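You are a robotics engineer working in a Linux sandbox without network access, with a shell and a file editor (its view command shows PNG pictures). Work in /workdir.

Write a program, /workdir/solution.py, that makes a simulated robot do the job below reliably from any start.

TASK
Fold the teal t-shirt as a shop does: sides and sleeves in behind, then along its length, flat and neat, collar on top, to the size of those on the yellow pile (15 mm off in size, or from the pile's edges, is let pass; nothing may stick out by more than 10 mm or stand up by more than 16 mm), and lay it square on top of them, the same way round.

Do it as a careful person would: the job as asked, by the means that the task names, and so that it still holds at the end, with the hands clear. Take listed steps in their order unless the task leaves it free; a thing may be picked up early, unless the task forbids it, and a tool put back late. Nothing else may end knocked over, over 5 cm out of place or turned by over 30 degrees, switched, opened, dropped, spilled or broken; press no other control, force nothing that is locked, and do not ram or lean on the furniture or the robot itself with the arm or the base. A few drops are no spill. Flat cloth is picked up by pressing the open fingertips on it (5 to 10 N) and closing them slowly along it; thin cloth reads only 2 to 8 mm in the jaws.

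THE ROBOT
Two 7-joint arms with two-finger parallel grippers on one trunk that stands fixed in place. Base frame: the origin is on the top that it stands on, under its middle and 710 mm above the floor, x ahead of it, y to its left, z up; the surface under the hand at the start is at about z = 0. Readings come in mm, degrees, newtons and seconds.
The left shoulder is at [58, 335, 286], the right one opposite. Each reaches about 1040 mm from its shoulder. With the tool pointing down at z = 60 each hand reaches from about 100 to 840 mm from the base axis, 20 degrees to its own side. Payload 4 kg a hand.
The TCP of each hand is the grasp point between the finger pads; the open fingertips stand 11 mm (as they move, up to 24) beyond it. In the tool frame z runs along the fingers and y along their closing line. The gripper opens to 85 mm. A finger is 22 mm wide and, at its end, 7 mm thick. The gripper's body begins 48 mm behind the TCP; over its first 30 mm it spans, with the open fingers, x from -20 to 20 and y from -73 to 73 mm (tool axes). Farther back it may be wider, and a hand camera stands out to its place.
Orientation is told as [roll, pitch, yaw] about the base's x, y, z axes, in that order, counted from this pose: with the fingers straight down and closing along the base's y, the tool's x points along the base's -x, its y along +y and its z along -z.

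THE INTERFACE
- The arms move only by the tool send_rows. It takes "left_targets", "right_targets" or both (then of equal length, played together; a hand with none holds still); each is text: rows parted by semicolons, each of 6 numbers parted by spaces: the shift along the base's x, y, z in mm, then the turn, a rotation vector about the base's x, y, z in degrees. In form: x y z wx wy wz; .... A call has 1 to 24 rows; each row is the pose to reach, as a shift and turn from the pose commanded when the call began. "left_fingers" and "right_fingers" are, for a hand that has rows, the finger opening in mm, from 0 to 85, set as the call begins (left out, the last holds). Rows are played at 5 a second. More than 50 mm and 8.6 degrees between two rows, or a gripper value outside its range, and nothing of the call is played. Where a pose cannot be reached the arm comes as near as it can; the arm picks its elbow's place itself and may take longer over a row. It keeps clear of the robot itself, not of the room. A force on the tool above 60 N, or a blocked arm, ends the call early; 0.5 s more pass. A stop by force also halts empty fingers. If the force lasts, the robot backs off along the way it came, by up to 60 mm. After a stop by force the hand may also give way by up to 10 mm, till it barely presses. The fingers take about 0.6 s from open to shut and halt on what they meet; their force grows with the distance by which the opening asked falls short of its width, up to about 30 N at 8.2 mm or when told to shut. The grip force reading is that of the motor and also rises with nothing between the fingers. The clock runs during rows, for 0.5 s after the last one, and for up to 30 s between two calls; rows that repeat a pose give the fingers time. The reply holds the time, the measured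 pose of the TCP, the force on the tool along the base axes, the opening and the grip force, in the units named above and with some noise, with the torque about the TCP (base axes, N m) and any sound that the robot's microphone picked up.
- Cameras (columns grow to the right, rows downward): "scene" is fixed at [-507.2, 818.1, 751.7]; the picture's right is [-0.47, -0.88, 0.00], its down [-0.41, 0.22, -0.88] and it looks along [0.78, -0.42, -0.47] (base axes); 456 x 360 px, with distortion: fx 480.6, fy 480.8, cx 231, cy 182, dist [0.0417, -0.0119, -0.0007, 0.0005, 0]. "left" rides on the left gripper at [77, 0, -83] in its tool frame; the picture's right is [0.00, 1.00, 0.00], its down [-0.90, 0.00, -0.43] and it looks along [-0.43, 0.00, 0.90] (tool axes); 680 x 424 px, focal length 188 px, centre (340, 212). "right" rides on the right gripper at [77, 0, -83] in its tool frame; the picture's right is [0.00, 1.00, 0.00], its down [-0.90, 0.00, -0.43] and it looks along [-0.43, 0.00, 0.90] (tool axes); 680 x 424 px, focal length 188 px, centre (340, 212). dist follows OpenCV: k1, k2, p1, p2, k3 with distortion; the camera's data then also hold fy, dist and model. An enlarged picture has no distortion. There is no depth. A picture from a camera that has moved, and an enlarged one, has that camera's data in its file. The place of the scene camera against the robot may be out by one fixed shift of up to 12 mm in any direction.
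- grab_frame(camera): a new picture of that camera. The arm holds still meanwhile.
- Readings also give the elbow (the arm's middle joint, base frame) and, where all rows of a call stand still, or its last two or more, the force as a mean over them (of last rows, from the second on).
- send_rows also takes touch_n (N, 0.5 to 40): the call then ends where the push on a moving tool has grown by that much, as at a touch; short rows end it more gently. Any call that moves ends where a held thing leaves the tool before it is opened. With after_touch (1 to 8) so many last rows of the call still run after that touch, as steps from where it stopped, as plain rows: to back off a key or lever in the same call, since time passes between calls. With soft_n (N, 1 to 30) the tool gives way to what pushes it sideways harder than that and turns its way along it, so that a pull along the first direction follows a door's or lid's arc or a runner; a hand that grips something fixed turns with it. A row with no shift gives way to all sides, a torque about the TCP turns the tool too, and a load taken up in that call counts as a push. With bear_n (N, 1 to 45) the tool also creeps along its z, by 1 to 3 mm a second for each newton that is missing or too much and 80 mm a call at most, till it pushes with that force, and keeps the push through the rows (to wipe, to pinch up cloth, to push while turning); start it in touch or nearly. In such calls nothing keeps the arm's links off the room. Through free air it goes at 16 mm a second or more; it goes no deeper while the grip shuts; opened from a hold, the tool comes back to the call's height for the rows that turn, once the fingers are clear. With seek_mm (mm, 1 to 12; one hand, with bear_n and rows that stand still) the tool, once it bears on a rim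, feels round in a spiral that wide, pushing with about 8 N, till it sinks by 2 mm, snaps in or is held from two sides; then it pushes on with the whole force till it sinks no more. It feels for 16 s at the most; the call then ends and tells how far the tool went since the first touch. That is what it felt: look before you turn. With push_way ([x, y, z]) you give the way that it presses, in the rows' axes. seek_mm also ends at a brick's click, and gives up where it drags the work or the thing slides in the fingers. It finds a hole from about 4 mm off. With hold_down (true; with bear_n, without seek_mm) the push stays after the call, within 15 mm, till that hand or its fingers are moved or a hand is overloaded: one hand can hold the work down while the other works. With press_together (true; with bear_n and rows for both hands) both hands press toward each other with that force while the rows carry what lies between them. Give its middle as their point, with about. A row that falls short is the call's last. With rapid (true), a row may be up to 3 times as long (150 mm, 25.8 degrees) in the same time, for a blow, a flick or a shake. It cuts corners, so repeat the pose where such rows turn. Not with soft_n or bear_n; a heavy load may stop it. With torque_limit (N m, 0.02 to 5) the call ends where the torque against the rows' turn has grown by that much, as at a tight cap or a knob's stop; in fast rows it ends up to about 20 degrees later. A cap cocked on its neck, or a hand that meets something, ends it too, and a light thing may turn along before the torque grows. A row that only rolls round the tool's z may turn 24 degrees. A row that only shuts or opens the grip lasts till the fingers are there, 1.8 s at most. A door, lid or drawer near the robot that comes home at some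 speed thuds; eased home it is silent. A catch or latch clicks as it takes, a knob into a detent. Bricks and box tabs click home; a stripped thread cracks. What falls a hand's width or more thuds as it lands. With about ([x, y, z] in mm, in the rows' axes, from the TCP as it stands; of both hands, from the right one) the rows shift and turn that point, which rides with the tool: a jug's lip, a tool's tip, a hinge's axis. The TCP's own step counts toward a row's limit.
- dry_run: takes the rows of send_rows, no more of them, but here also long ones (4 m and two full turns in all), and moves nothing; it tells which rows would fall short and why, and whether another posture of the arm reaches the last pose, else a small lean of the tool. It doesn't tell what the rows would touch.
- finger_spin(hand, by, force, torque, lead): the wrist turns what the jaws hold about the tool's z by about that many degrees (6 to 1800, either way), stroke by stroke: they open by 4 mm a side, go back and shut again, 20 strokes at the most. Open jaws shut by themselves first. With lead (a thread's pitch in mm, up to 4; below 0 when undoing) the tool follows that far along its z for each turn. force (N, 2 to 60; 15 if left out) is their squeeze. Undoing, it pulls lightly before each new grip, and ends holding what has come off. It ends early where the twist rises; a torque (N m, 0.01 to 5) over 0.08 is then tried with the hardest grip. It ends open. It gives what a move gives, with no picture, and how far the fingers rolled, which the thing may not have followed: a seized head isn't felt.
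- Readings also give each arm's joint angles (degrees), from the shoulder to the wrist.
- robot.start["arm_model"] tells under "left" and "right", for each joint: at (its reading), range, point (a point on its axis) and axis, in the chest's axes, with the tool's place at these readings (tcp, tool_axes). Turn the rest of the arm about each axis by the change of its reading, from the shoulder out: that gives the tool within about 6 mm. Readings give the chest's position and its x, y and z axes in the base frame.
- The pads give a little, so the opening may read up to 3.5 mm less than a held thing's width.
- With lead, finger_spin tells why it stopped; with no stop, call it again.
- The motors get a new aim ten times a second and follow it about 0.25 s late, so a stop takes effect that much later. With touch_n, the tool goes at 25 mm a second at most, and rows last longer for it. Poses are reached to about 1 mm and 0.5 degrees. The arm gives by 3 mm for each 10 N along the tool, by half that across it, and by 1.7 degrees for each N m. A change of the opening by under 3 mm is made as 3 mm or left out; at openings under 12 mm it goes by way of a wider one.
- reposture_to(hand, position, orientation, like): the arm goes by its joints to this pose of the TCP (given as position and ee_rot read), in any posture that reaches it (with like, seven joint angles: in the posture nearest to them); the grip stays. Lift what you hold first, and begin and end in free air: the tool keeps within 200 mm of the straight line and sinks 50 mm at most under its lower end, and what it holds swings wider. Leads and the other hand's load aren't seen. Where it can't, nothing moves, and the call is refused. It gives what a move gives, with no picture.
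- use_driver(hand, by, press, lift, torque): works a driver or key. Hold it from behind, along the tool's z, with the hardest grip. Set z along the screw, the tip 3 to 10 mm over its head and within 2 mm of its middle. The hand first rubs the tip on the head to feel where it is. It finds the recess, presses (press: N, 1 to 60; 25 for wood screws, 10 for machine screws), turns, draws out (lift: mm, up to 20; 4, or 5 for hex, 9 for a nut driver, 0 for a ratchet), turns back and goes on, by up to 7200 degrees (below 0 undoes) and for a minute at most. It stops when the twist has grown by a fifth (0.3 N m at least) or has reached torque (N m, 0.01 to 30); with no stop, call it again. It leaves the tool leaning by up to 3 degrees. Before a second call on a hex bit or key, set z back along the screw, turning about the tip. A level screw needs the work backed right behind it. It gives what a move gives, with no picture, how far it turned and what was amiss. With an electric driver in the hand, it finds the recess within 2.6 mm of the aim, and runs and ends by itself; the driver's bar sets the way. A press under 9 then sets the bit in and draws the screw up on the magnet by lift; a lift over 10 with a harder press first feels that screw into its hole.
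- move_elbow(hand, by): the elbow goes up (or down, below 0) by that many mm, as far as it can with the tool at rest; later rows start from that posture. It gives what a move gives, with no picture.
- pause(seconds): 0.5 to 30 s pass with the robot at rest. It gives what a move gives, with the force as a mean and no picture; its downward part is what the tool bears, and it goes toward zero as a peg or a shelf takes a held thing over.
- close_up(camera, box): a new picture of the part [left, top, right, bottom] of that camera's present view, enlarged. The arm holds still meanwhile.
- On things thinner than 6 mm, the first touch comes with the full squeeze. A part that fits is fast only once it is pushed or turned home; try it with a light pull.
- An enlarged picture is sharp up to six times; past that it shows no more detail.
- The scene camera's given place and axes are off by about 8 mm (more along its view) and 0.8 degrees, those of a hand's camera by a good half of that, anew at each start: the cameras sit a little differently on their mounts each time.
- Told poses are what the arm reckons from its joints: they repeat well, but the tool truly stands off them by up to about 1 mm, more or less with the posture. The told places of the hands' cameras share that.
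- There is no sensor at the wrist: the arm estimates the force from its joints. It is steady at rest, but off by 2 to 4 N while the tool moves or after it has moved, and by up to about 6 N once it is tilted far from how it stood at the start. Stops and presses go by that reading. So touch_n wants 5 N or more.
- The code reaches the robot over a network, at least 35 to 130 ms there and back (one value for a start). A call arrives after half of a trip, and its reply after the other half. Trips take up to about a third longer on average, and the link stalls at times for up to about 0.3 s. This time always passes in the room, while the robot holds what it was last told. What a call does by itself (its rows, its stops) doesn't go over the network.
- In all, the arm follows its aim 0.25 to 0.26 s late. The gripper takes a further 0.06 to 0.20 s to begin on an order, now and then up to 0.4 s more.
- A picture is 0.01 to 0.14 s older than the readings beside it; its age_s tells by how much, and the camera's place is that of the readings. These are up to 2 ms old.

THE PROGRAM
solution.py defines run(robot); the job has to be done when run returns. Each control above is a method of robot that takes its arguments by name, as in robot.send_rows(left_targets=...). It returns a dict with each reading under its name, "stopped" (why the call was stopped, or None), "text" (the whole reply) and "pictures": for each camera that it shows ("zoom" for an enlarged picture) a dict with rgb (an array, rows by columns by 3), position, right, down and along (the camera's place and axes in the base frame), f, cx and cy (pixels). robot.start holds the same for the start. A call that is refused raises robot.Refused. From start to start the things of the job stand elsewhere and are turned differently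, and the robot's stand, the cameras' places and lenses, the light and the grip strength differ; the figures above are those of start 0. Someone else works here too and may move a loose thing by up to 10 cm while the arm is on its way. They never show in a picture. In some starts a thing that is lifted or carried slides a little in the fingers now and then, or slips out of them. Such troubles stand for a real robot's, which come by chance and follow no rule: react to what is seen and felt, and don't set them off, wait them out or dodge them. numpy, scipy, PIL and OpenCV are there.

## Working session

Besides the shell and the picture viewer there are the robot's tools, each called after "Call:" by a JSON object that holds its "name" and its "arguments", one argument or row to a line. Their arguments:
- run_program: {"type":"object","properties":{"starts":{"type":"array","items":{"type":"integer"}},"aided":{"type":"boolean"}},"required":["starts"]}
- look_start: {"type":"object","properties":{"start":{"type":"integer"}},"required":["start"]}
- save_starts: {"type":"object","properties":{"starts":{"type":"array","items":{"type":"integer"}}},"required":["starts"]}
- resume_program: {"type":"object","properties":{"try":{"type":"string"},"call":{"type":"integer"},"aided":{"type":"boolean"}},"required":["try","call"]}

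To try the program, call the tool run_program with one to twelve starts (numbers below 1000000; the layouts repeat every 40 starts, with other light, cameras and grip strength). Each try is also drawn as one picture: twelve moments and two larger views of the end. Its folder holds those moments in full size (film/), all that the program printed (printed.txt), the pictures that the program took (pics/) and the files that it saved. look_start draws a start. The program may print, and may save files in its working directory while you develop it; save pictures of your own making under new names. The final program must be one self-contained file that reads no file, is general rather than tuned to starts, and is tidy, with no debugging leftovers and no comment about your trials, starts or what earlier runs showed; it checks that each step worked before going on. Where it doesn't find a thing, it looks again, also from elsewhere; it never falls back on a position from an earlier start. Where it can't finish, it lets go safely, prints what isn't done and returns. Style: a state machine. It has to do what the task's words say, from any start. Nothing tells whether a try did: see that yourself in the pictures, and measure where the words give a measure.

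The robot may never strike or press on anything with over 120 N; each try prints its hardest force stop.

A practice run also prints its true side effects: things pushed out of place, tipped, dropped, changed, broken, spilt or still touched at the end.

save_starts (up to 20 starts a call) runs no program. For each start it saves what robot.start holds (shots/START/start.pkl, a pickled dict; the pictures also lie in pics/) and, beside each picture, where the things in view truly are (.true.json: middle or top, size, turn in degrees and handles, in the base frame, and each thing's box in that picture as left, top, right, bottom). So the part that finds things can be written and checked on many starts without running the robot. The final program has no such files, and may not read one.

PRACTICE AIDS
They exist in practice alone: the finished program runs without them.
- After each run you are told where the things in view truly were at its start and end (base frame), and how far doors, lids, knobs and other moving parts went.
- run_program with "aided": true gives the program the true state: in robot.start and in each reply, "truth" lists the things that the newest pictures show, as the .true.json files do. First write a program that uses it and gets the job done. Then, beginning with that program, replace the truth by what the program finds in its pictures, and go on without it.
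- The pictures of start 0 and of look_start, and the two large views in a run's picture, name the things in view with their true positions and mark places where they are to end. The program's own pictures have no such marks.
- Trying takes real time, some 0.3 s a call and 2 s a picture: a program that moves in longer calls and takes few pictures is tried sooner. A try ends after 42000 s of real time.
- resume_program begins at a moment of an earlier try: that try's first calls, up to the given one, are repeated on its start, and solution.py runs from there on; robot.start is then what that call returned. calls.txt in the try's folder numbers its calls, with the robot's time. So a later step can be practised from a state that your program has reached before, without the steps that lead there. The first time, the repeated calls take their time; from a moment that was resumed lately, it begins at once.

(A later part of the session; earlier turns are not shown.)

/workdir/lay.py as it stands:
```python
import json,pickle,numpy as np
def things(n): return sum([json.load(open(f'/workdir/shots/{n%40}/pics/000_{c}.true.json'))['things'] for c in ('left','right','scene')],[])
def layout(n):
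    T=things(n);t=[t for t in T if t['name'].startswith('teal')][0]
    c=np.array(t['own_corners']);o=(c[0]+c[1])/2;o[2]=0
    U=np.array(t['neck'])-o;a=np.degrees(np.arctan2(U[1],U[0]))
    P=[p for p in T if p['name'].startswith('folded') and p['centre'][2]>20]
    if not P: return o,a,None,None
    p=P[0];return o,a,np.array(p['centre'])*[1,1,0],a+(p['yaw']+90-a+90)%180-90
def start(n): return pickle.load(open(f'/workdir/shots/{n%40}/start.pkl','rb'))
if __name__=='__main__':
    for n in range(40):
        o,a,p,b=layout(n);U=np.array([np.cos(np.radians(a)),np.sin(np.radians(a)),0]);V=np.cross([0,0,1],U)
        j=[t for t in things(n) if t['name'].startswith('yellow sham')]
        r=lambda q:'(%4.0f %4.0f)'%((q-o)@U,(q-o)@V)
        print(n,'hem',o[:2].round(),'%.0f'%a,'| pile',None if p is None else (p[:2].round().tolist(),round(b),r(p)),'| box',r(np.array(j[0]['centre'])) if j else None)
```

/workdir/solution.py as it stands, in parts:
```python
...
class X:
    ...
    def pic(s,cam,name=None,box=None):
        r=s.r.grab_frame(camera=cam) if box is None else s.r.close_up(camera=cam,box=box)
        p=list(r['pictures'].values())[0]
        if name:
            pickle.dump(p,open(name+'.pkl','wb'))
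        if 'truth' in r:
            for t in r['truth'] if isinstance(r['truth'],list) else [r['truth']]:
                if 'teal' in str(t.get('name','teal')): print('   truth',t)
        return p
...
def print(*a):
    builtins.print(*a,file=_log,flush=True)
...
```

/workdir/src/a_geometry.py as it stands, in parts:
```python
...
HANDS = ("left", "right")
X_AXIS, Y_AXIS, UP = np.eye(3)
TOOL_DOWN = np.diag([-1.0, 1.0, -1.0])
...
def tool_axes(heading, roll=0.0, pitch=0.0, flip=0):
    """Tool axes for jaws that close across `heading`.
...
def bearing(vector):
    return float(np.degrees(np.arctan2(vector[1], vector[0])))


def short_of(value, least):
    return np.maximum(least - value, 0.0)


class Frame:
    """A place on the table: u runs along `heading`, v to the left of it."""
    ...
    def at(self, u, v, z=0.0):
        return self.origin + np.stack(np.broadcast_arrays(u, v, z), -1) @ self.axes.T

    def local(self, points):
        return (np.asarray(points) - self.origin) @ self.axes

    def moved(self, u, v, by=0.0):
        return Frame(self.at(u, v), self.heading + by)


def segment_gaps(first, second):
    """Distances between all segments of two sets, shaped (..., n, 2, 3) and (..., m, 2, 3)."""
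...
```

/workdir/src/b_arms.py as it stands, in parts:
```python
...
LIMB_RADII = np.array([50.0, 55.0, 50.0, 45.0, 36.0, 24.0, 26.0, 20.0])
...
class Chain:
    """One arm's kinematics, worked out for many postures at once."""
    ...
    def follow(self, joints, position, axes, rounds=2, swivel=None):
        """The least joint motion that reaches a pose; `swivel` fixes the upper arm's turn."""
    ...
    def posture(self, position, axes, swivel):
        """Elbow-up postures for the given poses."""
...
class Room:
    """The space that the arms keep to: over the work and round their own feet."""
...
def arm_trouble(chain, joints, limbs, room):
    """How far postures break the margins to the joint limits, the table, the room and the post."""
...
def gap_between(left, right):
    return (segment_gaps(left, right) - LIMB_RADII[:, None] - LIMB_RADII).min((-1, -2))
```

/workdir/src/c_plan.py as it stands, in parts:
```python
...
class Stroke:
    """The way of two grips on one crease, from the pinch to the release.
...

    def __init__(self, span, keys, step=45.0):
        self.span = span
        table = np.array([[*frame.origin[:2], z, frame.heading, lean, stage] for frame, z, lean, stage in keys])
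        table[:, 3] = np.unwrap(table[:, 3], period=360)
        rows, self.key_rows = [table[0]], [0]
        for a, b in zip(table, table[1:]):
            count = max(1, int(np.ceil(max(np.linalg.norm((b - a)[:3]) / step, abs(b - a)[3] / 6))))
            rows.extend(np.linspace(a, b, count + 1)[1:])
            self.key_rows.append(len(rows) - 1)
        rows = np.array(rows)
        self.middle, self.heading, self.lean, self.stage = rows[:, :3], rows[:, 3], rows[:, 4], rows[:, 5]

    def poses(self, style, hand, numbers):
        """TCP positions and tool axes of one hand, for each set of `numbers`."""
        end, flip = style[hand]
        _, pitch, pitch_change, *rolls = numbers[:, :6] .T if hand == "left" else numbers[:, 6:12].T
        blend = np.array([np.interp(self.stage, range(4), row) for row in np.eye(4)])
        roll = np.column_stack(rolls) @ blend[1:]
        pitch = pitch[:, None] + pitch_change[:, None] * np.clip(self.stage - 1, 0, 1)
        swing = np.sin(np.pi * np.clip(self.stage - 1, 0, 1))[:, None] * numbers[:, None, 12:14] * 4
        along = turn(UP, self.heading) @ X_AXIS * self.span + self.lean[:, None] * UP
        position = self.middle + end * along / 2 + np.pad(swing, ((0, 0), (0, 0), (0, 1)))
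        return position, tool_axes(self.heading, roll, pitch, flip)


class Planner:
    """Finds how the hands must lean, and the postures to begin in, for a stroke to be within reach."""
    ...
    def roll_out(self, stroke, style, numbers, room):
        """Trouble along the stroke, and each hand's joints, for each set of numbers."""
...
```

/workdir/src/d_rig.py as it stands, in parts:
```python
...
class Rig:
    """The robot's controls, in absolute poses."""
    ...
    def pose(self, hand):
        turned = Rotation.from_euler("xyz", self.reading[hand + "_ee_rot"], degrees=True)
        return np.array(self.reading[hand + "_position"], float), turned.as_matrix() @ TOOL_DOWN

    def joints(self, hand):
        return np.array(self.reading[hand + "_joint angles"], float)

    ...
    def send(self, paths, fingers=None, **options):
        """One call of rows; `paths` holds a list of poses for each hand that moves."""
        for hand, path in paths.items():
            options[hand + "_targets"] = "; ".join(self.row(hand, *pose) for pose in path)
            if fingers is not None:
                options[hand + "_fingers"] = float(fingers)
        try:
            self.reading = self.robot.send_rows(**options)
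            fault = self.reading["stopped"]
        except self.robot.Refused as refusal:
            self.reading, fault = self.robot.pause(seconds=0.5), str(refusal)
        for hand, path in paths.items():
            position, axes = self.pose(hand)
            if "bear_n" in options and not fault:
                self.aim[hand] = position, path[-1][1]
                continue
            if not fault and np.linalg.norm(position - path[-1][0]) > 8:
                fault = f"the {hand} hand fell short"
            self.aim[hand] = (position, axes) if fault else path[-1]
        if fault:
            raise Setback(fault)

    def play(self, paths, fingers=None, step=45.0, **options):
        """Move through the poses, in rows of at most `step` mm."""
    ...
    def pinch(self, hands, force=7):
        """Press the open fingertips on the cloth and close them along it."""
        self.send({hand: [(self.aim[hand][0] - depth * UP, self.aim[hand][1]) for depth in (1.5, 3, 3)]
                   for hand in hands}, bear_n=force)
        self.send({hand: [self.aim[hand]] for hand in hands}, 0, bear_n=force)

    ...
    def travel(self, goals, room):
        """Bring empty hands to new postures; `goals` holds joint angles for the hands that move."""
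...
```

```bash
cd /workdir/src; cat > e_eyes.py <<'E'


# ---------------------------------------------------------------- pointing the hand cameras

CLEAR_ROWS = 222  # Below this row a hand camera sees its own fingers.


class Eyes:
    """Takes pictures with the hand cameras from places where nothing is in the way."""

    def __init__(self, rig):
        self.rig, self.random = rig, np.random.default_rng(1)
        self.mount, self.lens = {}, {}
        for hand in HANDS:
            picture, (position, axes) = rig.robot.start["pictures"][hand], rig.pose(hand)
            self.mount[hand] = ((np.array(picture["position"]) - position) @ axes,
                                axes.T @ np.array([picture[name] for name in ("right", "down", "along")]).T)
            self.lens[hand] = picture["f"], np.array([picture["cx"], picture["cy"]]), picture["rgb"].shape[1]

    def viewpoint(self, hand, points, room, unlike=()):
        """Joints that bring all `points` into the hand's picture, and what that view costs."""
        chain, (offset, camera), (focal, centre, width) = self.rig.chains[hand], self.mount[hand], self.lens[hand]
        middle = points.mean(0)
        mean, spread = np.array([0, 0, 380, 0, 0, 0, 0.0]), np.array([110, 110, 90, 150, 18, 18, 12.0])
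        numbers = self.random.normal(mean, spread, (900, 7))
        for shrink in (0.35, 0.15, 0.06, 0.0):
            axes = tool_axes(*numbers[:, 3:6].T)
            eye = middle + numbers[:, :3]
            joints = chain.posture(eye - axes @ offset, axes, numbers[:, 6])
            limbs, tcp = chain.limbs(joints)
            rays = (points - eye[:, None]) @ axes @ camera
            pixels = centre + focal * rays[..., :2] / np.maximum(rays[..., 2:], 1)
            outside = short_of(pixels, 12).sum(-1) + short_of([width - 12, CLEAR_ROWS], pixels).sum(-1)
            sight = np.stack(np.broadcast_arrays(eye[:, None], points), -2)
            hidden = short_of(segment_gaps(sight, limbs[:, :3]) - LIMB_RADII[:3], 5).max(-1).mean(-1)
            alike = sum(1 + np.cos(np.radians(numbers[:, 3] - yaw)) for yaw in unlike)
            cost = (2 * arm_trouble(chain, joints, limbs, room) + np.linalg.norm(tcp + axes @ offset - eye, axis=1)
                    + short_of(tcp[:, 2], 170) + 0.6 * outside.mean(-1) + 0.1 * outside.max(-1) + hidden + 4 * alike
                    + 0.02 * numbers[:, 2] + 0.04 * np.hypot(*numbers[:, :2].T)
                    + 0.005 * np.abs(joints - self.rig.joints(hand)).sum(1))
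            best = np.argsort(cost)[:6]
            chosen = numbers[best]
            numbers = np.vstack([chosen, self.random.normal(np.repeat(chosen, 50, 0), shrink * spread)])
        return dict(hand=hand, joints=joints[best[0]], cost=cost[best[0]], yaw=chosen[0, 3],
                    limbs=limbs[best[0]], sight=sight[best[0]])

    def aside(self, view, room):
        """Joints for the other arm that keep it out of a view."""
        other = HANDS[view["hand"] == "left"]
        chain, here = self.rig.chains[other], self.rig.joints(other)
        swing, rise, fold, twist = self.random.uniform([-110, -10, -15, -60], [110, 50, 60, 60], (400, 4)).T
        change = np.column_stack([swing, -rise, 0 * rise, fold, 0 * rise, rise - fold, twist])
        joints = here + np.vstack([np.zeros(7), change])
        limbs, tcp = chain.limbs(joints)
        hidden = short_of(segment_gaps(view["sight"], limbs[:, 1:]) - LIMB_RADII[1:], 25).max((-1, -2))
        cost = (2 * arm_trouble(chain, joints, limbs, room) + 2 * short_of(gap_between(limbs, view["limbs"]), 45)
                + 0.5 * hidden + short_of(tcp[:, 2], 150) + 0.01 * np.abs(joints - here).sum(1))
        return {other: joints[np.argmin(cost)]}

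    def face(self, points, room, hands=HANDS, unlike=()):
        """Move the better placed camera over `points`."""
        view = min((self.viewpoint(hand, points, room, unlike) for hand in hands), key=lambda view: view["cost"])
        self.rig.travel({view["hand"]: view["joints"], **self.aside(view, room)}, room)
        return view
E
cat > f_folds.py <<'E'


# ---------------------------------------------------------------- the folds

TOUCH = 24.0  # Height of the TCP when shut fingertips just reach the table.
HEM_GRIP, SHOULDER_GRIP = 22.0, 345.0


def side_stroke(shirt, side, line, way):
    """Pinch the shirt `line` mm to one side of its middle and lay that side under.

    `way` lists (outward shift, height at the shoulder, height at the hem) of the grips.
    """
    crease = shirt.moved((HEM_GRIP + SHOULDER_GRIP) / 2, side * line, 90 + 90 * side)
    top = int(np.argmax([point[1] for point in way]))
    stages = np.interp(range(len(way)), [-1, top, top + 1, len(way) - 1], [0, 1, 2, 3])
    keys = [(crease, 150, 0, 0), (crease, TOUCH, 0, 0)]
    keys += [(crease.moved(0, -out), TOUCH + (shoulder + hem) / 2, side * (hem - shoulder), stage)
             for (out, shoulder, hem), stage in zip(way, stages)]
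    keys.append((keys[-1][0], 150, 0, 3))
    return Stroke(SHOULDER_GRIP - HEM_GRIP, keys, side_fold=True)


def length_stroke(strip, line, span, pile, top, way):
    """Pinch the strip across at `line`, carry it over the pile and lay its hem half under.

    `way` lists (distance from the pile's hem edge, height over the pile) of the grips.
    """
    crease = strip.moved(line, 0, -90)
    laying = [(pile.moved(u, 0, -90), top + TOUCH + height, 0, stage)
              for (u, height), stage in zip(way, np.interp([h for _, h in way], [way[-1][1], way[0][1]], [3, 2]))]
    keys = [(crease, 150, 0, 0), (crease, TOUCH, 0, 0), (crease.moved(0, 8), TOUCH + 28, 0, 0.1),
            (crease.moved(0, 25), laying[0][1], 0, 1), *laying, (laying[-1][0], top + 130, 0, 3)]
    return Stroke(span, keys)
E
python3 - <<'E'
import re
s=open('c_plan.py').read()
s=s.replace("def __init__(self, span, keys, step=45.0):\n        self.span = span","def __init__(self, span, keys, side_fold=False, step=60.0):\n        self.span, self.side_fold = span, side_fold")
s=s.replace("numbers[:, :6] .T","numbers[:, :6].T")
s=s.replace("numbers[:, None, 12:14] * 4","numbers[:, None, 12:14] * (0 if self.side_fold else 4)")
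open('c_plan.py','w').write(s)
E
cat > dev1.py <<'E'

import os, time, pickle, builtins
_log = open('log.txt', 'w')
def log(*a): builtins.print(*a, file=_log, flush=True)
def room_for(ch, f, pf):
    sh = f.at(np.array([0, 0, 302, 302, 399.]), np.array([150, -150, 231, -231, 0.]))
    pl = pf.at(np.array([0, 0, 199, 199.]), np.array([90, -90, 90, -90.]))
    return Room(ch, [(sh, 130), (pl, 160)])
class Dev:
    def __init__(s, robot):
        s.rig = Rig(robot); s.eyes = Eyes(s.rig); s.planner = Planner(s.rig.chains); s.t0 = time.time(); s.robot = robot; s.n = 0
        s.truth = {}; s.note(robot.start)
    def note(s, r):
        for t in r.get('truth', []):
            if t['name'].startswith('teal'): s.truth['shirt'] = t
            if t['name'].startswith('folded'): s.truth['top' if t['centre'][2] > 20 else 'low'] = t
    def show(s, tag):
        l = s.rig.reading
        log(tag, 't=%.1f' % l['time'], 'real %.0f' % (time.time() - s.t0))
        for h in HANDS: log('    ', h, l[h + '_position'], l[h + '_ee_rot'], 'F', l[h + '_ft_force'], 'op', l[h + '_opening'], 'J', l[h + '_joint angles'])
    def pic(s, tag, cam, box=None):
        r = s.robot.grab_frame(camera=cam) if box is None else s.robot.close_up(camera=cam, box=box)
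        s.note(r); p = list(r['pictures'].values())[0]
        pickle.dump(dict(pic=p, truth=r.get('truth'), tag=tag, hand=cam, pose=s.rig.pose(cam) if cam in HANDS else None), open('v%02d_%s.pkl' % (s.n, tag), 'wb')); s.n += 1
        return p
    def look(s, tag, pts, **k):
        v = s.eyes.face(pts, s.room, **k); p = s.pic(tag, v['hand'])
        d = (pts - p['position']) @ np.array([p['right'], p['down'], p['along']]).T
        px = np.array([p['cx'], p['cy']]) + p['f'] * d[:, :2] / d[:, 2:]
        lo, hi = np.maximum(px.min(0) - 12, 0), np.minimum(px.max(0) + 12, [680, 424])
        s.pic(tag + 'z', v['hand'], [int(x) for x in (*lo, *hi)])
        t = s.truth['shirt']; log('look', tag, v['hand'], 'cost %.1f' % v['cost']); log('   T', {k: t[k] for k in ('centre', 'corners', 'top_z', 'own_corners', 'neck')})
        log('   P', s.truth.get('top'))
        return v
    def pile(s, a):
        p = s.truth['top']; return Frame(p['centre'], a + (p['yaw'] + 90 - a + 90) % 180 - 90).moved(-99.5, 0)
    def stroke(s, tag, st, opening, release, plan=None, touch=5, step=30, peek=()):
        rig = s.rig; plan = plan or s.planner.plan(st, s.room)
        log('plan', tag, 'trouble %.1f cost %.1f' % (plan['trouble'], plan['cost']), plan['style'], plan['best'].round().astype(int).tolist())
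        _, J = s.planner.roll_out(st, plan['style'], plan['best'][None], s.room)
        P = {h: list(zip(*[x[0] for x in st.poses(plan['style'], h, plan['best'][None])])) for h in HANDS}
        k = st.key_rows
        rig.travel({h: J[h][0, 0] for h in HANDS}, s.room); s.show('hover')
        lift = {h: touch + 12 * (1 - abs(P[h][k[1]][1][2, 2])) ** .5 for h in HANDS}
        rig.play({h: [(P[h][k[1]][0] + z * UP, P[h][k[1]][1]) for z in (40, lift[h])] for h in HANDS}, opening)
        rig.pinch(HANDS); s.show('shut')
        a = k[1] + 1
        for b in [k[i] for i in peek] + [k[-2]]:
            rig.play({h: P[h][a:b + 1] for h in HANDS}, step=step); a = b + 1
            s.show('at'); log('     model', [J[h][0, b].round().tolist() for h in HANDS])
            if peek:
                for c in ('left', 'right', 'scene'): s.pic(tag + '_%d' % b, c)
                t = s.truth['shirt']; log('   T', {k: t[k] for k in ('centre', 'corners', 'top_z', 'own_corners', 'neck')})
        rig.send({h: [rig.aim[h]] for h in HANDS}, release)
        rig.play({h: [(rig.aim[h][0] - 22 * rig.aim[h][1][:, 2] + 10 * UP, rig.aim[h][1]), P[h][-1]] for h in HANDS}); s.show('off')
def box(f, u0, u1, v0, v1, z=10): return f.at(np.array([u0, u0, u1, u1, (u0 + u1) / 2]), np.array([v0, v1, v0, v1, (v0 + v1) / 2]), z)
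def way1(e): return [(-12, 25, 25), (min(-12, e - 140), 160, 160), (e - 220, 200, 200), (e - 205, 165, 165), (e - 105, 50, 48), (e - 12, 8, 8), (e, 5, 5)]
def way2(e, kind):
    up = [(-12, 25, 25), (-12, 80, 80), (-40, 135, 135), (-85, 166, 160)]
    if kind == 0: return up + [(-150, 160, 150), (-145, 122, 122), (-58, 45, 45), (e - 10, 7, 7), (e, 5, 5)]
    return up + [(-135, 160, 140), (-120, 132, 100), (-50, 72, 42), (e - 14, 14, 10), (e, 5, 5)]
def run(robot):
    var = int(os.getcwd().split('start')[-1]) // 40
    d = Dev(robot); t = d.truth['shirt']
    c = np.array(t['own_corners']); o = (c[0] + c[1]) / 2; f = Frame(o, bearing(np.array(t['neck']) - o))
    pf = d.pile(f.heading); d.room = room_for(d.rig.chains, f, pf)
    v1, v2, e2, kind = 65, 88, 37, var % 2
    whole = f.at(np.array([0, 0, 302, 302, 399, 200.]), np.array([150, -150, 231, -231, 0, 0.]))
    seen = []
    for h in ('right', 'left'):
        v = d.look('flat', whole, hands=[h]); d.look('flat', whole, hands=[h], unlike=[v['yaw']])
    d.look('pile', box(pf, -10, 209, -100, 100, 41))
    best = None
    for s, e in ((-1, 37), (-1, 100), (-1, 160), (1, 37)):
        g = f.moved(0, s * (e + 13 - 25))
        p = [d.planner.plan(x, d.room) for x in (side_stroke(f, s, v1, way1(e)), side_stroke(g, -s, v2, way2(e2, kind)))]
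        cost = p[0]['cost'] + p[1]['cost'] + e / 60 + (s > 0)
        log('option', s, e, [(round(x['trouble'], 1), round(x['cost'], 1)) for x in p])
        if best is None or cost < best[0]: best = cost, s, e, g, p[0]
        if cost < 3: break
    _, s, e, g, plan = best
    d.stroke('side1', side_stroke(f, s, v1, way1(e)), 30, 24, plan)
    d.look('half', g.at(np.array([0, 0, 302, 399, 380, 200.]), -s * np.array([170, -110, 250, 0, -110, 0.])))
    c = np.array(d.truth['shirt']['own_corners']); hem, tip = (c[0], c[3]) if s < 0 else (c[1], c[2])
    g = Frame(hem, bearing(tip - hem) + s * bearing([302, 80])).moved(0, s * 150.5)
    log('frame2', g.local(f.at(0, 0)).round(), round(g.heading - f.heading, 1))
    d.stroke('side2', side_stroke(g, -s, v2, way2(e2, kind)), 30, 24)
    g = g.moved(0, -s * 45)
    d.look('strip', box(g, -15, 410, -110, 110))
    t = d.truth['shirt']; c = np.array(t['corners']); c = c[np.argsort(g.local(c)[:, 0])]; hm = (c[0] + c[1]) / 2
    g = Frame(hm, bearing(np.array(t['neck']) - hm)); un = g.local(t['neck'])[0]
    pf = d.pile(f.heading)
    way = [(205, 225), (205, 200), (190, 170), (85, 60), (20, 14), (10, 9)]
    d.stroke('length', length_stroke(g, un - 201, 140, pf, 41, way), 40, 30, touch=9, peek=(3, 4))
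    v = d.look('end', box(pf, -25, 225, -115, 115, 55)); d.look('end', box(pf, -25, 225, -115, 115, 55), unlike=[v['yaw']])
    d.pic('end', 'scene')
E
cd /workdir; cat > build.sh <<'E'
#!/bin/bash
# build.sh LAST...  -> solution.py
cd /workdir/src; cat a_geometry.py b_arms.py c_plan.py d_rig.py e_eyes.py f_folds.py "$@" > ../solution.py
E
chmod +x build.sh; ./build.sh dev1.py
cat > mock1.py <<'E'
import sys,pickle,json,os,time
import lay
exec(open('/workdir/solution.py').read().replace("open('log.txt', 'w')","sys.stdout if os.environ.get('V') else open(os.devnull,'w')").replace("pickle.dump(","(lambda *a:0)("))
class Mock:
    class Refused(Exception):pass
    def __init__(s,n):
        s.start=lay.start(n);s.start['truth']=lay.things(n);s.n=n
        s.a={h:Chain(s.start,h) for h in HANDS};s.q={h:np.array(s.start[h+'_joint angles'],float) for h in HANDS};s.t=0;s.moves=0
        s.c={h:(np.array(s.start[h+'_position']),TOOL_DOWN) for h in HANDS};s.worst=[]
    def rep(s,cam=None):
        d=dict(s.start);d['time']=s.t
        for h in HANDS: d[h+'_position']=s.c[h][0].round(1).tolist();d[h+'_ee_rot']=Rotation.from_matrix(s.c[h][1]@TOOL_DOWN).as_euler('xyz',degrees=True).round(2).tolist();d[h+'_joint angles']=s.q[h].round(1).tolist()
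        if cam:
            p=dict(s.start['pictures'][cam])
            if cam in HANDS:
                t,R=s.c[cam];p.update(position=t+R@[77,0,-83],right=R@[0,1,0],down=R@[-.9,0,-.43],along=R@[-.43,0,.9])
            d['pictures']={cam:p}
        return d
    def grab_frame(s,camera): return s.rep(camera)
    def close_up(s,camera,box): return s.rep(camera)
    def pause(s,seconds): return s.rep()
    def check(s,what):
        L={h:s.a[h].limbs(s.q[h]) for h in HANDS};g=gap_between(L['left'][0],L['right'][0])
        big=type('R',(),{'depth':lambda self,p:np.full(p.shape[:-1],999.)})()
        tr=max(arm_trouble(s.a[h],s.q[h],L[h][0],big) for h in HANDS)
        if g<12 or tr>10: s.worst.append((what,round(s.t),round(float(g)),round(float(tr))))
    def reposture_to(s,hand,position,orientation,like):
        q0=s.q[hand];s.moves+=1
        for k in np.linspace(0,1,15)[1:]: s.q[hand]=q0+(np.array(like)-q0)*k;s.check('post')
        s.t+=5;s.c[hand]=(np.array(position),Rotation.from_euler('xyz',orientation,degrees=True).as_matrix()@TOOL_DOWN);return s.rep()
    def send_rows(s,**k):
        rows={h:np.array([r.split() for r in k[h+'_targets'].split(';')],float) for h in HANDS if h+'_targets' in k}
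        c0=dict(s.c)
        for i in range(len(list(rows.values())[0])):
            for h in rows:
                r=rows[h][i];new=(c0[h][0]+r[:3],Rotation.from_rotvec(r[3:],degrees=True).as_matrix()@c0[h][1])
                assert np.linalg.norm(new[0]-s.c[h][0])<=50 and np.degrees(Rotation.from_matrix(new[1]@s.c[h][1].T).magnitude())<8.6
                s.c[h]=new;s.q[h]=s.a[h].follow(s.q[h][None],new[0][None],new[1][None],3)[0]
            s.check('rows');s.t+=.2
        s.t+=.5
        return s.rep()
for n in map(int,sys.argv[1:]):
    os.makedirs(f'/workdir/tmp/x_start{n}',exist_ok=True);m=Mock(n);os.chdir(f'/workdir/tmp/x_start{n}');t=time.time();run(m)
    print(n,'cpu %.0f'%(time.time()-t),'t %.0f'%m.t,'repostures',m.moves,'bad',len(m.worst),m.worst[::max(1,len(m.worst)//4)],flush=True)
E
export OMP_NUM_THREADS=1 OPENBLAS_NUM_THREADS=1; V=1 python3 mock1.py 0 | grep -v '^   ' | cut -c1-220
```

```text
look flat right cost 10.5
look flat right cost 12.8
look flat left cost 10.6
look flat left cost 11.1
look pile left cost 7.3
option -1 37 [(np.float64(0.0), np.float64(0.3)), (np.float64(0.0), np.float64(0.4))]
plan side1 trouble 0.0 cost 0.3 {'left': (1, 1), 'right': (-1, 1)} [-10, -2, 0, -5, -3, 0, 1, 3, 1, 11, 9, 1, -1, 1]
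hover t=40.0 real 23
shut t=42.9 real 24
at t=48.7 real 24
off t=50.5 real 24
look half left cost 10.6
frame2 [ 1. -0.  0.] -0.4
plan side2 trouble 0.0 cost 0.6 {'left': (-1, 0), 'right': (1, 1)} [-10, 4, 0, 2, 2, 2, -2, -13, -1, -2, 0, -4, 1, 2]
hover t=75.5 real 35
shut t=78.4 real 35
at t=84.2 real 36
off t=86.0 real 36
look strip right cost 7.1
plan length trouble 0.0 cost 5.7 {'left': (-1, 1), 'right': (1, 1)} [-16, 1, 1, -8, -4, -2, 2, 35, 10, -4, 14, -25, -1, 0]
hover t=106.0 real 51
shut t=108.9 real 51
at t=111.2 real 51
at t=114.5 real 51
at t=117.8 real 51
off t=119.6 real 51
look end left cost 8.1
look end left cost 8.8
0 cpu 54 t 140 repostures 21 bad 0 []
```

```bash
cd /workdir; export OMP_NUM_THREADS=1 OPENBLAS_NUM_THREADS=1; (V=1 python3 mock1.py 3 6 13 26 39 7 > tmp/a.txt &  V=1 python3 mock1.py 10 25 12 22 27 34 > tmp/b.txt; wait); cat tmp/a.txt tmp/b.txt | grep -E '^(option|plan|[0-9]|look.*cost [2-9][0-9])' | sed 's/np.float64//g' | cut -c1-200
```

```text
option -1 37 [((0.0), (1.1)), ((0.0), (2.7))]
option -1 100 [((0.0), (0.7)), ((0.0), (0.6))]
plan side1 trouble 0.0 cost 0.7 {'left': (1, 1), 'right': (-1, 1)} [-10, -6, -1, -6, -3, 0, -1, 10, 1, 14, 7, 0, 0, 1]
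plan side2 trouble 20.4 cost 26.0 {'left': (-1, 1), 'right': (1, 0)} [-70, 22, -2, 21, -4, 7, 6, -9, -2, -2, 9, -20, -10, -13]
plan length trouble 0.0 cost 5.9 {'left': (-1, 0), 'right': (1, 1)} [-12, 2, 0, 1, 0, 3, 7, 39, 9, -3, 31, -8, -10, 7]
3 cpu 73 t 136 repostures 20 bad 1 [('rows', 76, 11, 5)]
option -1 37 [((0.0), (1.6)), ((0.0), (1.0))]
option -1 100 [((0.0), (0.6)), ((0.0), (0.6))]
plan side1 trouble 0.0 cost 0.6 {'left': (1, 1), 'right': (-1, 1)} [-9, -4, 0, -7, -3, -1, -2, 9, 0, 14, 8, 0, -3, 1]
plan side2 trouble 6.8 cost 10.7 {'left': (-1, 1), 'right': (1, 0)} [-69, 16, 0, 6, -2, 3, 17, -10, 1, -6, -12, -9, -4, -1]
plan length trouble 0.0 cost 9.0 {'left': (-1, 0), 'right': (1, 0)} [-7, 1, 0, -4, 1, 0, 8, 43, 11, 4, 55, 5, 4, 6]
6 cpu 71 t 141 repostures 21 bad 0 []
option -1 37 [((0.0), (0.4)), ((0.0), (0.1))]
plan side1 trouble 0.0 cost 0.4 {'left': (1, 0), 'right': (-1, 1)} [-11, -2, 0, -4, -1, 1, 0, 7, 0, 12, 3, 1, 2, -1]
plan side2 trouble 0.0 cost 0.5 {'left': (-1, 1), 'right': (1, 0)} [-18, 3, 0, 2, -1, 1, -2, -10, 0, 0, 0, -4, 1, -2]
plan length trouble 1.7 cost 10.1 {'left': (-1, 0), 'right': (1, 0)} [-21, -4, 0, 0, 7, 5, 0, 23, 3, -9, 17, -54, 26, 11]
13 cpu 52 t 147 repostures 22 bad 0 []
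option -1 37 [((0.0), (2.3)), ((0.0), (1.0))]
option -1 100 [((0.0), (0.5)), ((0.0), (0.5))]
plan side1 trouble 0.0 cost 0.5 {'left': (1, 0), 'right': (-1, 1)} [-17, -2, 0, -3, -5, -1, 2, 5, 1, 14, 6, 1, -1, 3]
plan side2 trouble 0.0 cost 1.2 {'left': (-1, 0), 'right': (1, 0)} [-8, 3, 0, 2, 2, 2, -1, -20, -1, 1, 1, -5, -5, 2]
plan length trouble 0.1 cost 8.9 {'left': (-1, 0), 'right': (1, 0)} [-35, -6, 0, -15, -1, 4, 9, 28, 6, 0, -12, -51, -6, 2]
26 cpu 62 t 135 repostures 20 bad 0 []
option -1 37 [((0.0), (0.8)), ((0.0), (0.7))]
plan side1 trouble 0.0 cost 0.8 {'left': (1, 1), 'right': (-1, 1)} [-9, -6, 0, -5, -1, -1, -1, 12, 1, 13, 7, -3, -2, 1]
plan side2 trouble 0.0 cost 2.0 {'left': (-1, 0), 'right': (1, 0)} [-49, 12, -2, 1, 2, -1, -1, -11, 0, -2, -2, -8, -1, 0]
plan length trouble 0.0 cost 8.7 {'left': (-1, 0), 'right': (1, 0)} [-7, 1, 1, 4, 0, 6, -4, 45, 12, 0, 11, -30, 6, 4]
39 cpu 52 t 141 repostures 21 bad 0 []
option -1 37 [((0.0), (1.5)), ((48.7), (63.4))]
option -1 100 [((0.0), (1.0)), ((0.0), (0.9))]
option -1 160 [((0.0), (0.7)), ((0.0), (0.6))]
option 1 37 [((93.6), (105.1)), ((0.0), (1.0))]
plan side1 trouble 0.0 cost 1.0 {'left': (1, 1), 'right': (-1, 1)} [-7, -9, -1, -2, -1, 0, 6, 14, -1, 13, 9, -2, -2, 0]
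plan side2 trouble 115.7 cost 119.7 {'left': (-1, 1), 'right': (1, 0)} [1, 22, 0, 8, 15, 7, -10, -15, 2, -22, -12, -22, -18, 16]
plan length trouble 0.0 cost 7.4 {'left': (-1, 0), 'right': (1, 0)} [-4, 1, 0, 0, -3, 2, 2, 44, 10, -1, 40, -2, 4, 2]
7 cpu 87 t 140 repostures 21 bad 50 [('post', 71, 7, 0), ('rows', 79, 28, 137), ('rows', 82, 62, 409), ('rows', 85, 56, 187), ('post', 86, 47, 19)]
option -1 37 [((0.0), (0.0)), ((0.0), (0.0))]
plan side1 trouble 0.0 cost 0.0 {'left': (-1, 0), 'right': (1, 0)} [0, 0, 0, 0, 0, 0, 0, 0, 0, 0, 0, 0, 0, 0]
plan side2 trouble 0.0 cost 0.0 {'left': (1, 0), 'right': (-1, 0)} [0, 0, 0, 0, 0, 0, 0, 0, 0, 0, 0, 0, 0, 0]
plan length trouble 0.0 cost 1.0 {'left': (-1, 0), 'right': (1, 1)} [-1, -9, -2, -1, 1, -10, -1, 8, 3, 2, 13, -6, -1, 5]
10 cpu 48 t 131 repostures 19 bad 0 []
option -1 37 [((0.0), (0.0)), ((0.0), (0.0))]
plan side1 trouble 0.0 cost 0.0 {'left': (1, 0), 'right': (-1, 0)} [0, 0, 0, 0, 0, 0, 0, 0, 0, 0, 0, 0, 0, 0]
plan side2 trouble 0.0 cost 0.0 {'left': (-1, 0), 'right': (1, 0)} [0, 0, 0, 0, 0, 0, 0, 0, 0, 0, 0, 0, 0, 0]
plan length trouble 0.0 cost 0.3 {'left': (-1, 0), 'right': (1, 1)} [-1, -7, 1, 3, -1, -1, -12, 2, 0, 8, -1, 2, 2, 3]
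25 cpu 40 t 150 repostures 23 bad 0 []
option -1 37 [((0.0), (1.8)), ((0.0), (0.2))]
plan side1 trouble 0.0 cost 1.8 {'left': (-1, 1), 'right': (1, 0)} [-1, 2, 1, 4, -2, -1, -7, -25, -2, -1, -1, -4, 0, 0]
plan side2 trouble 0.0 cost 0.1 {'left': (1, 0), 'right': (-1, 1)} [0, -1, 0, -1, 0, 0, 0, 2, 1, 1, 7, 1, -1, 1]
plan length trouble 0.0 cost 0.1 {'left': (-1, 0), 'right': (1, 1)} [-2, -3, 0, -1, 3, 2, 0, 3, 1, 1, 0, -2, 2, 1]
12 cpu 38 t 149 repostures 23 bad 0 []
option -1 37 [((0.0), (0.2)), ((0.0), (0.2))]
plan side1 trouble 0.0 cost 0.2 {'left': (1, 1), 'right': (-1, 1)} [-9, -1, 0, -4, -2, 0, -1, 1, 0, 8, 7, 0, 1, 1]
plan side2 trouble 0.0 cost 0.4 {'left': (-1, 0), 'right': (1, 1)} [-12, 4, 0, -1, 1, 1, -1, -10, 0, -1, 0, -3, 0, 1]
plan length trouble 0.0 cost 5.5 {'left': (-1, 0), 'right': (1, 0)} [-38, -8, 2, -2, -4, 5, -2, 20, 2, 4, -25, -37, 2, -5]
22 cpu 48 t 130 repostures 19 bad 0 []
option -1 37 [((0.0), (0.2)), ((0.0), (0.2))]
plan side1 trouble 0.0 cost 0.2 {'left': (1, 0), 'right': (-1, 1)} [-11, -2, 0, -2, -2, 0, -1, 2, 0, 8, 5, 0, 1, 0]
plan side2 trouble 0.0 cost 0.3 {'left': (-1, 1), 'right': (1, 1)} [-13, 4, 0, 1, 1, 1, 0, -8, -1, 0, 0, -3, -1, 0]
plan length trouble 0.0 cost 2.1 {'left': (-1, 0), 'right': (1, 1)} [-7, 0, 0, -2, -1, 1, 1, 24, 6, 2, 16, -5, 2, 2]
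27 cpu 38 t 140 repostures 21 bad 0 []
option -1 37 [((0.0), (0.0)), ((0.0), (0.0))]
plan side1 trouble 0.0 cost 0.0 {'left': (1, 0), 'right': (-1, 0)} [0, 0, 0, 0, 0, 0, 0, 0, 0, 0, 0, 0, 0, 0]
plan side2 trouble 0.0 cost 0.0 {'left': (1, 0), 'right': (-1, 0)} [0, 0, 0, 0, 0, 0, 0, 0, 0, 0, 0, 0, 0, 0]
plan length trouble 0.0 cost 1.3 {'left': (-1, 0), 'right': (1, 1)} [-7, -7, -2, -2, -2, -21, 1, 4, 2, 0, 10, 0, 7, -4]
34 cpu 44 t 160 repostures 25 bad 39 [('post', 40, 8, 0), ('post', 45, 8, 0), ('post', 145, 25, 12), ('post', 150, 27, 12), ('post', 150, 64, 12)]
```

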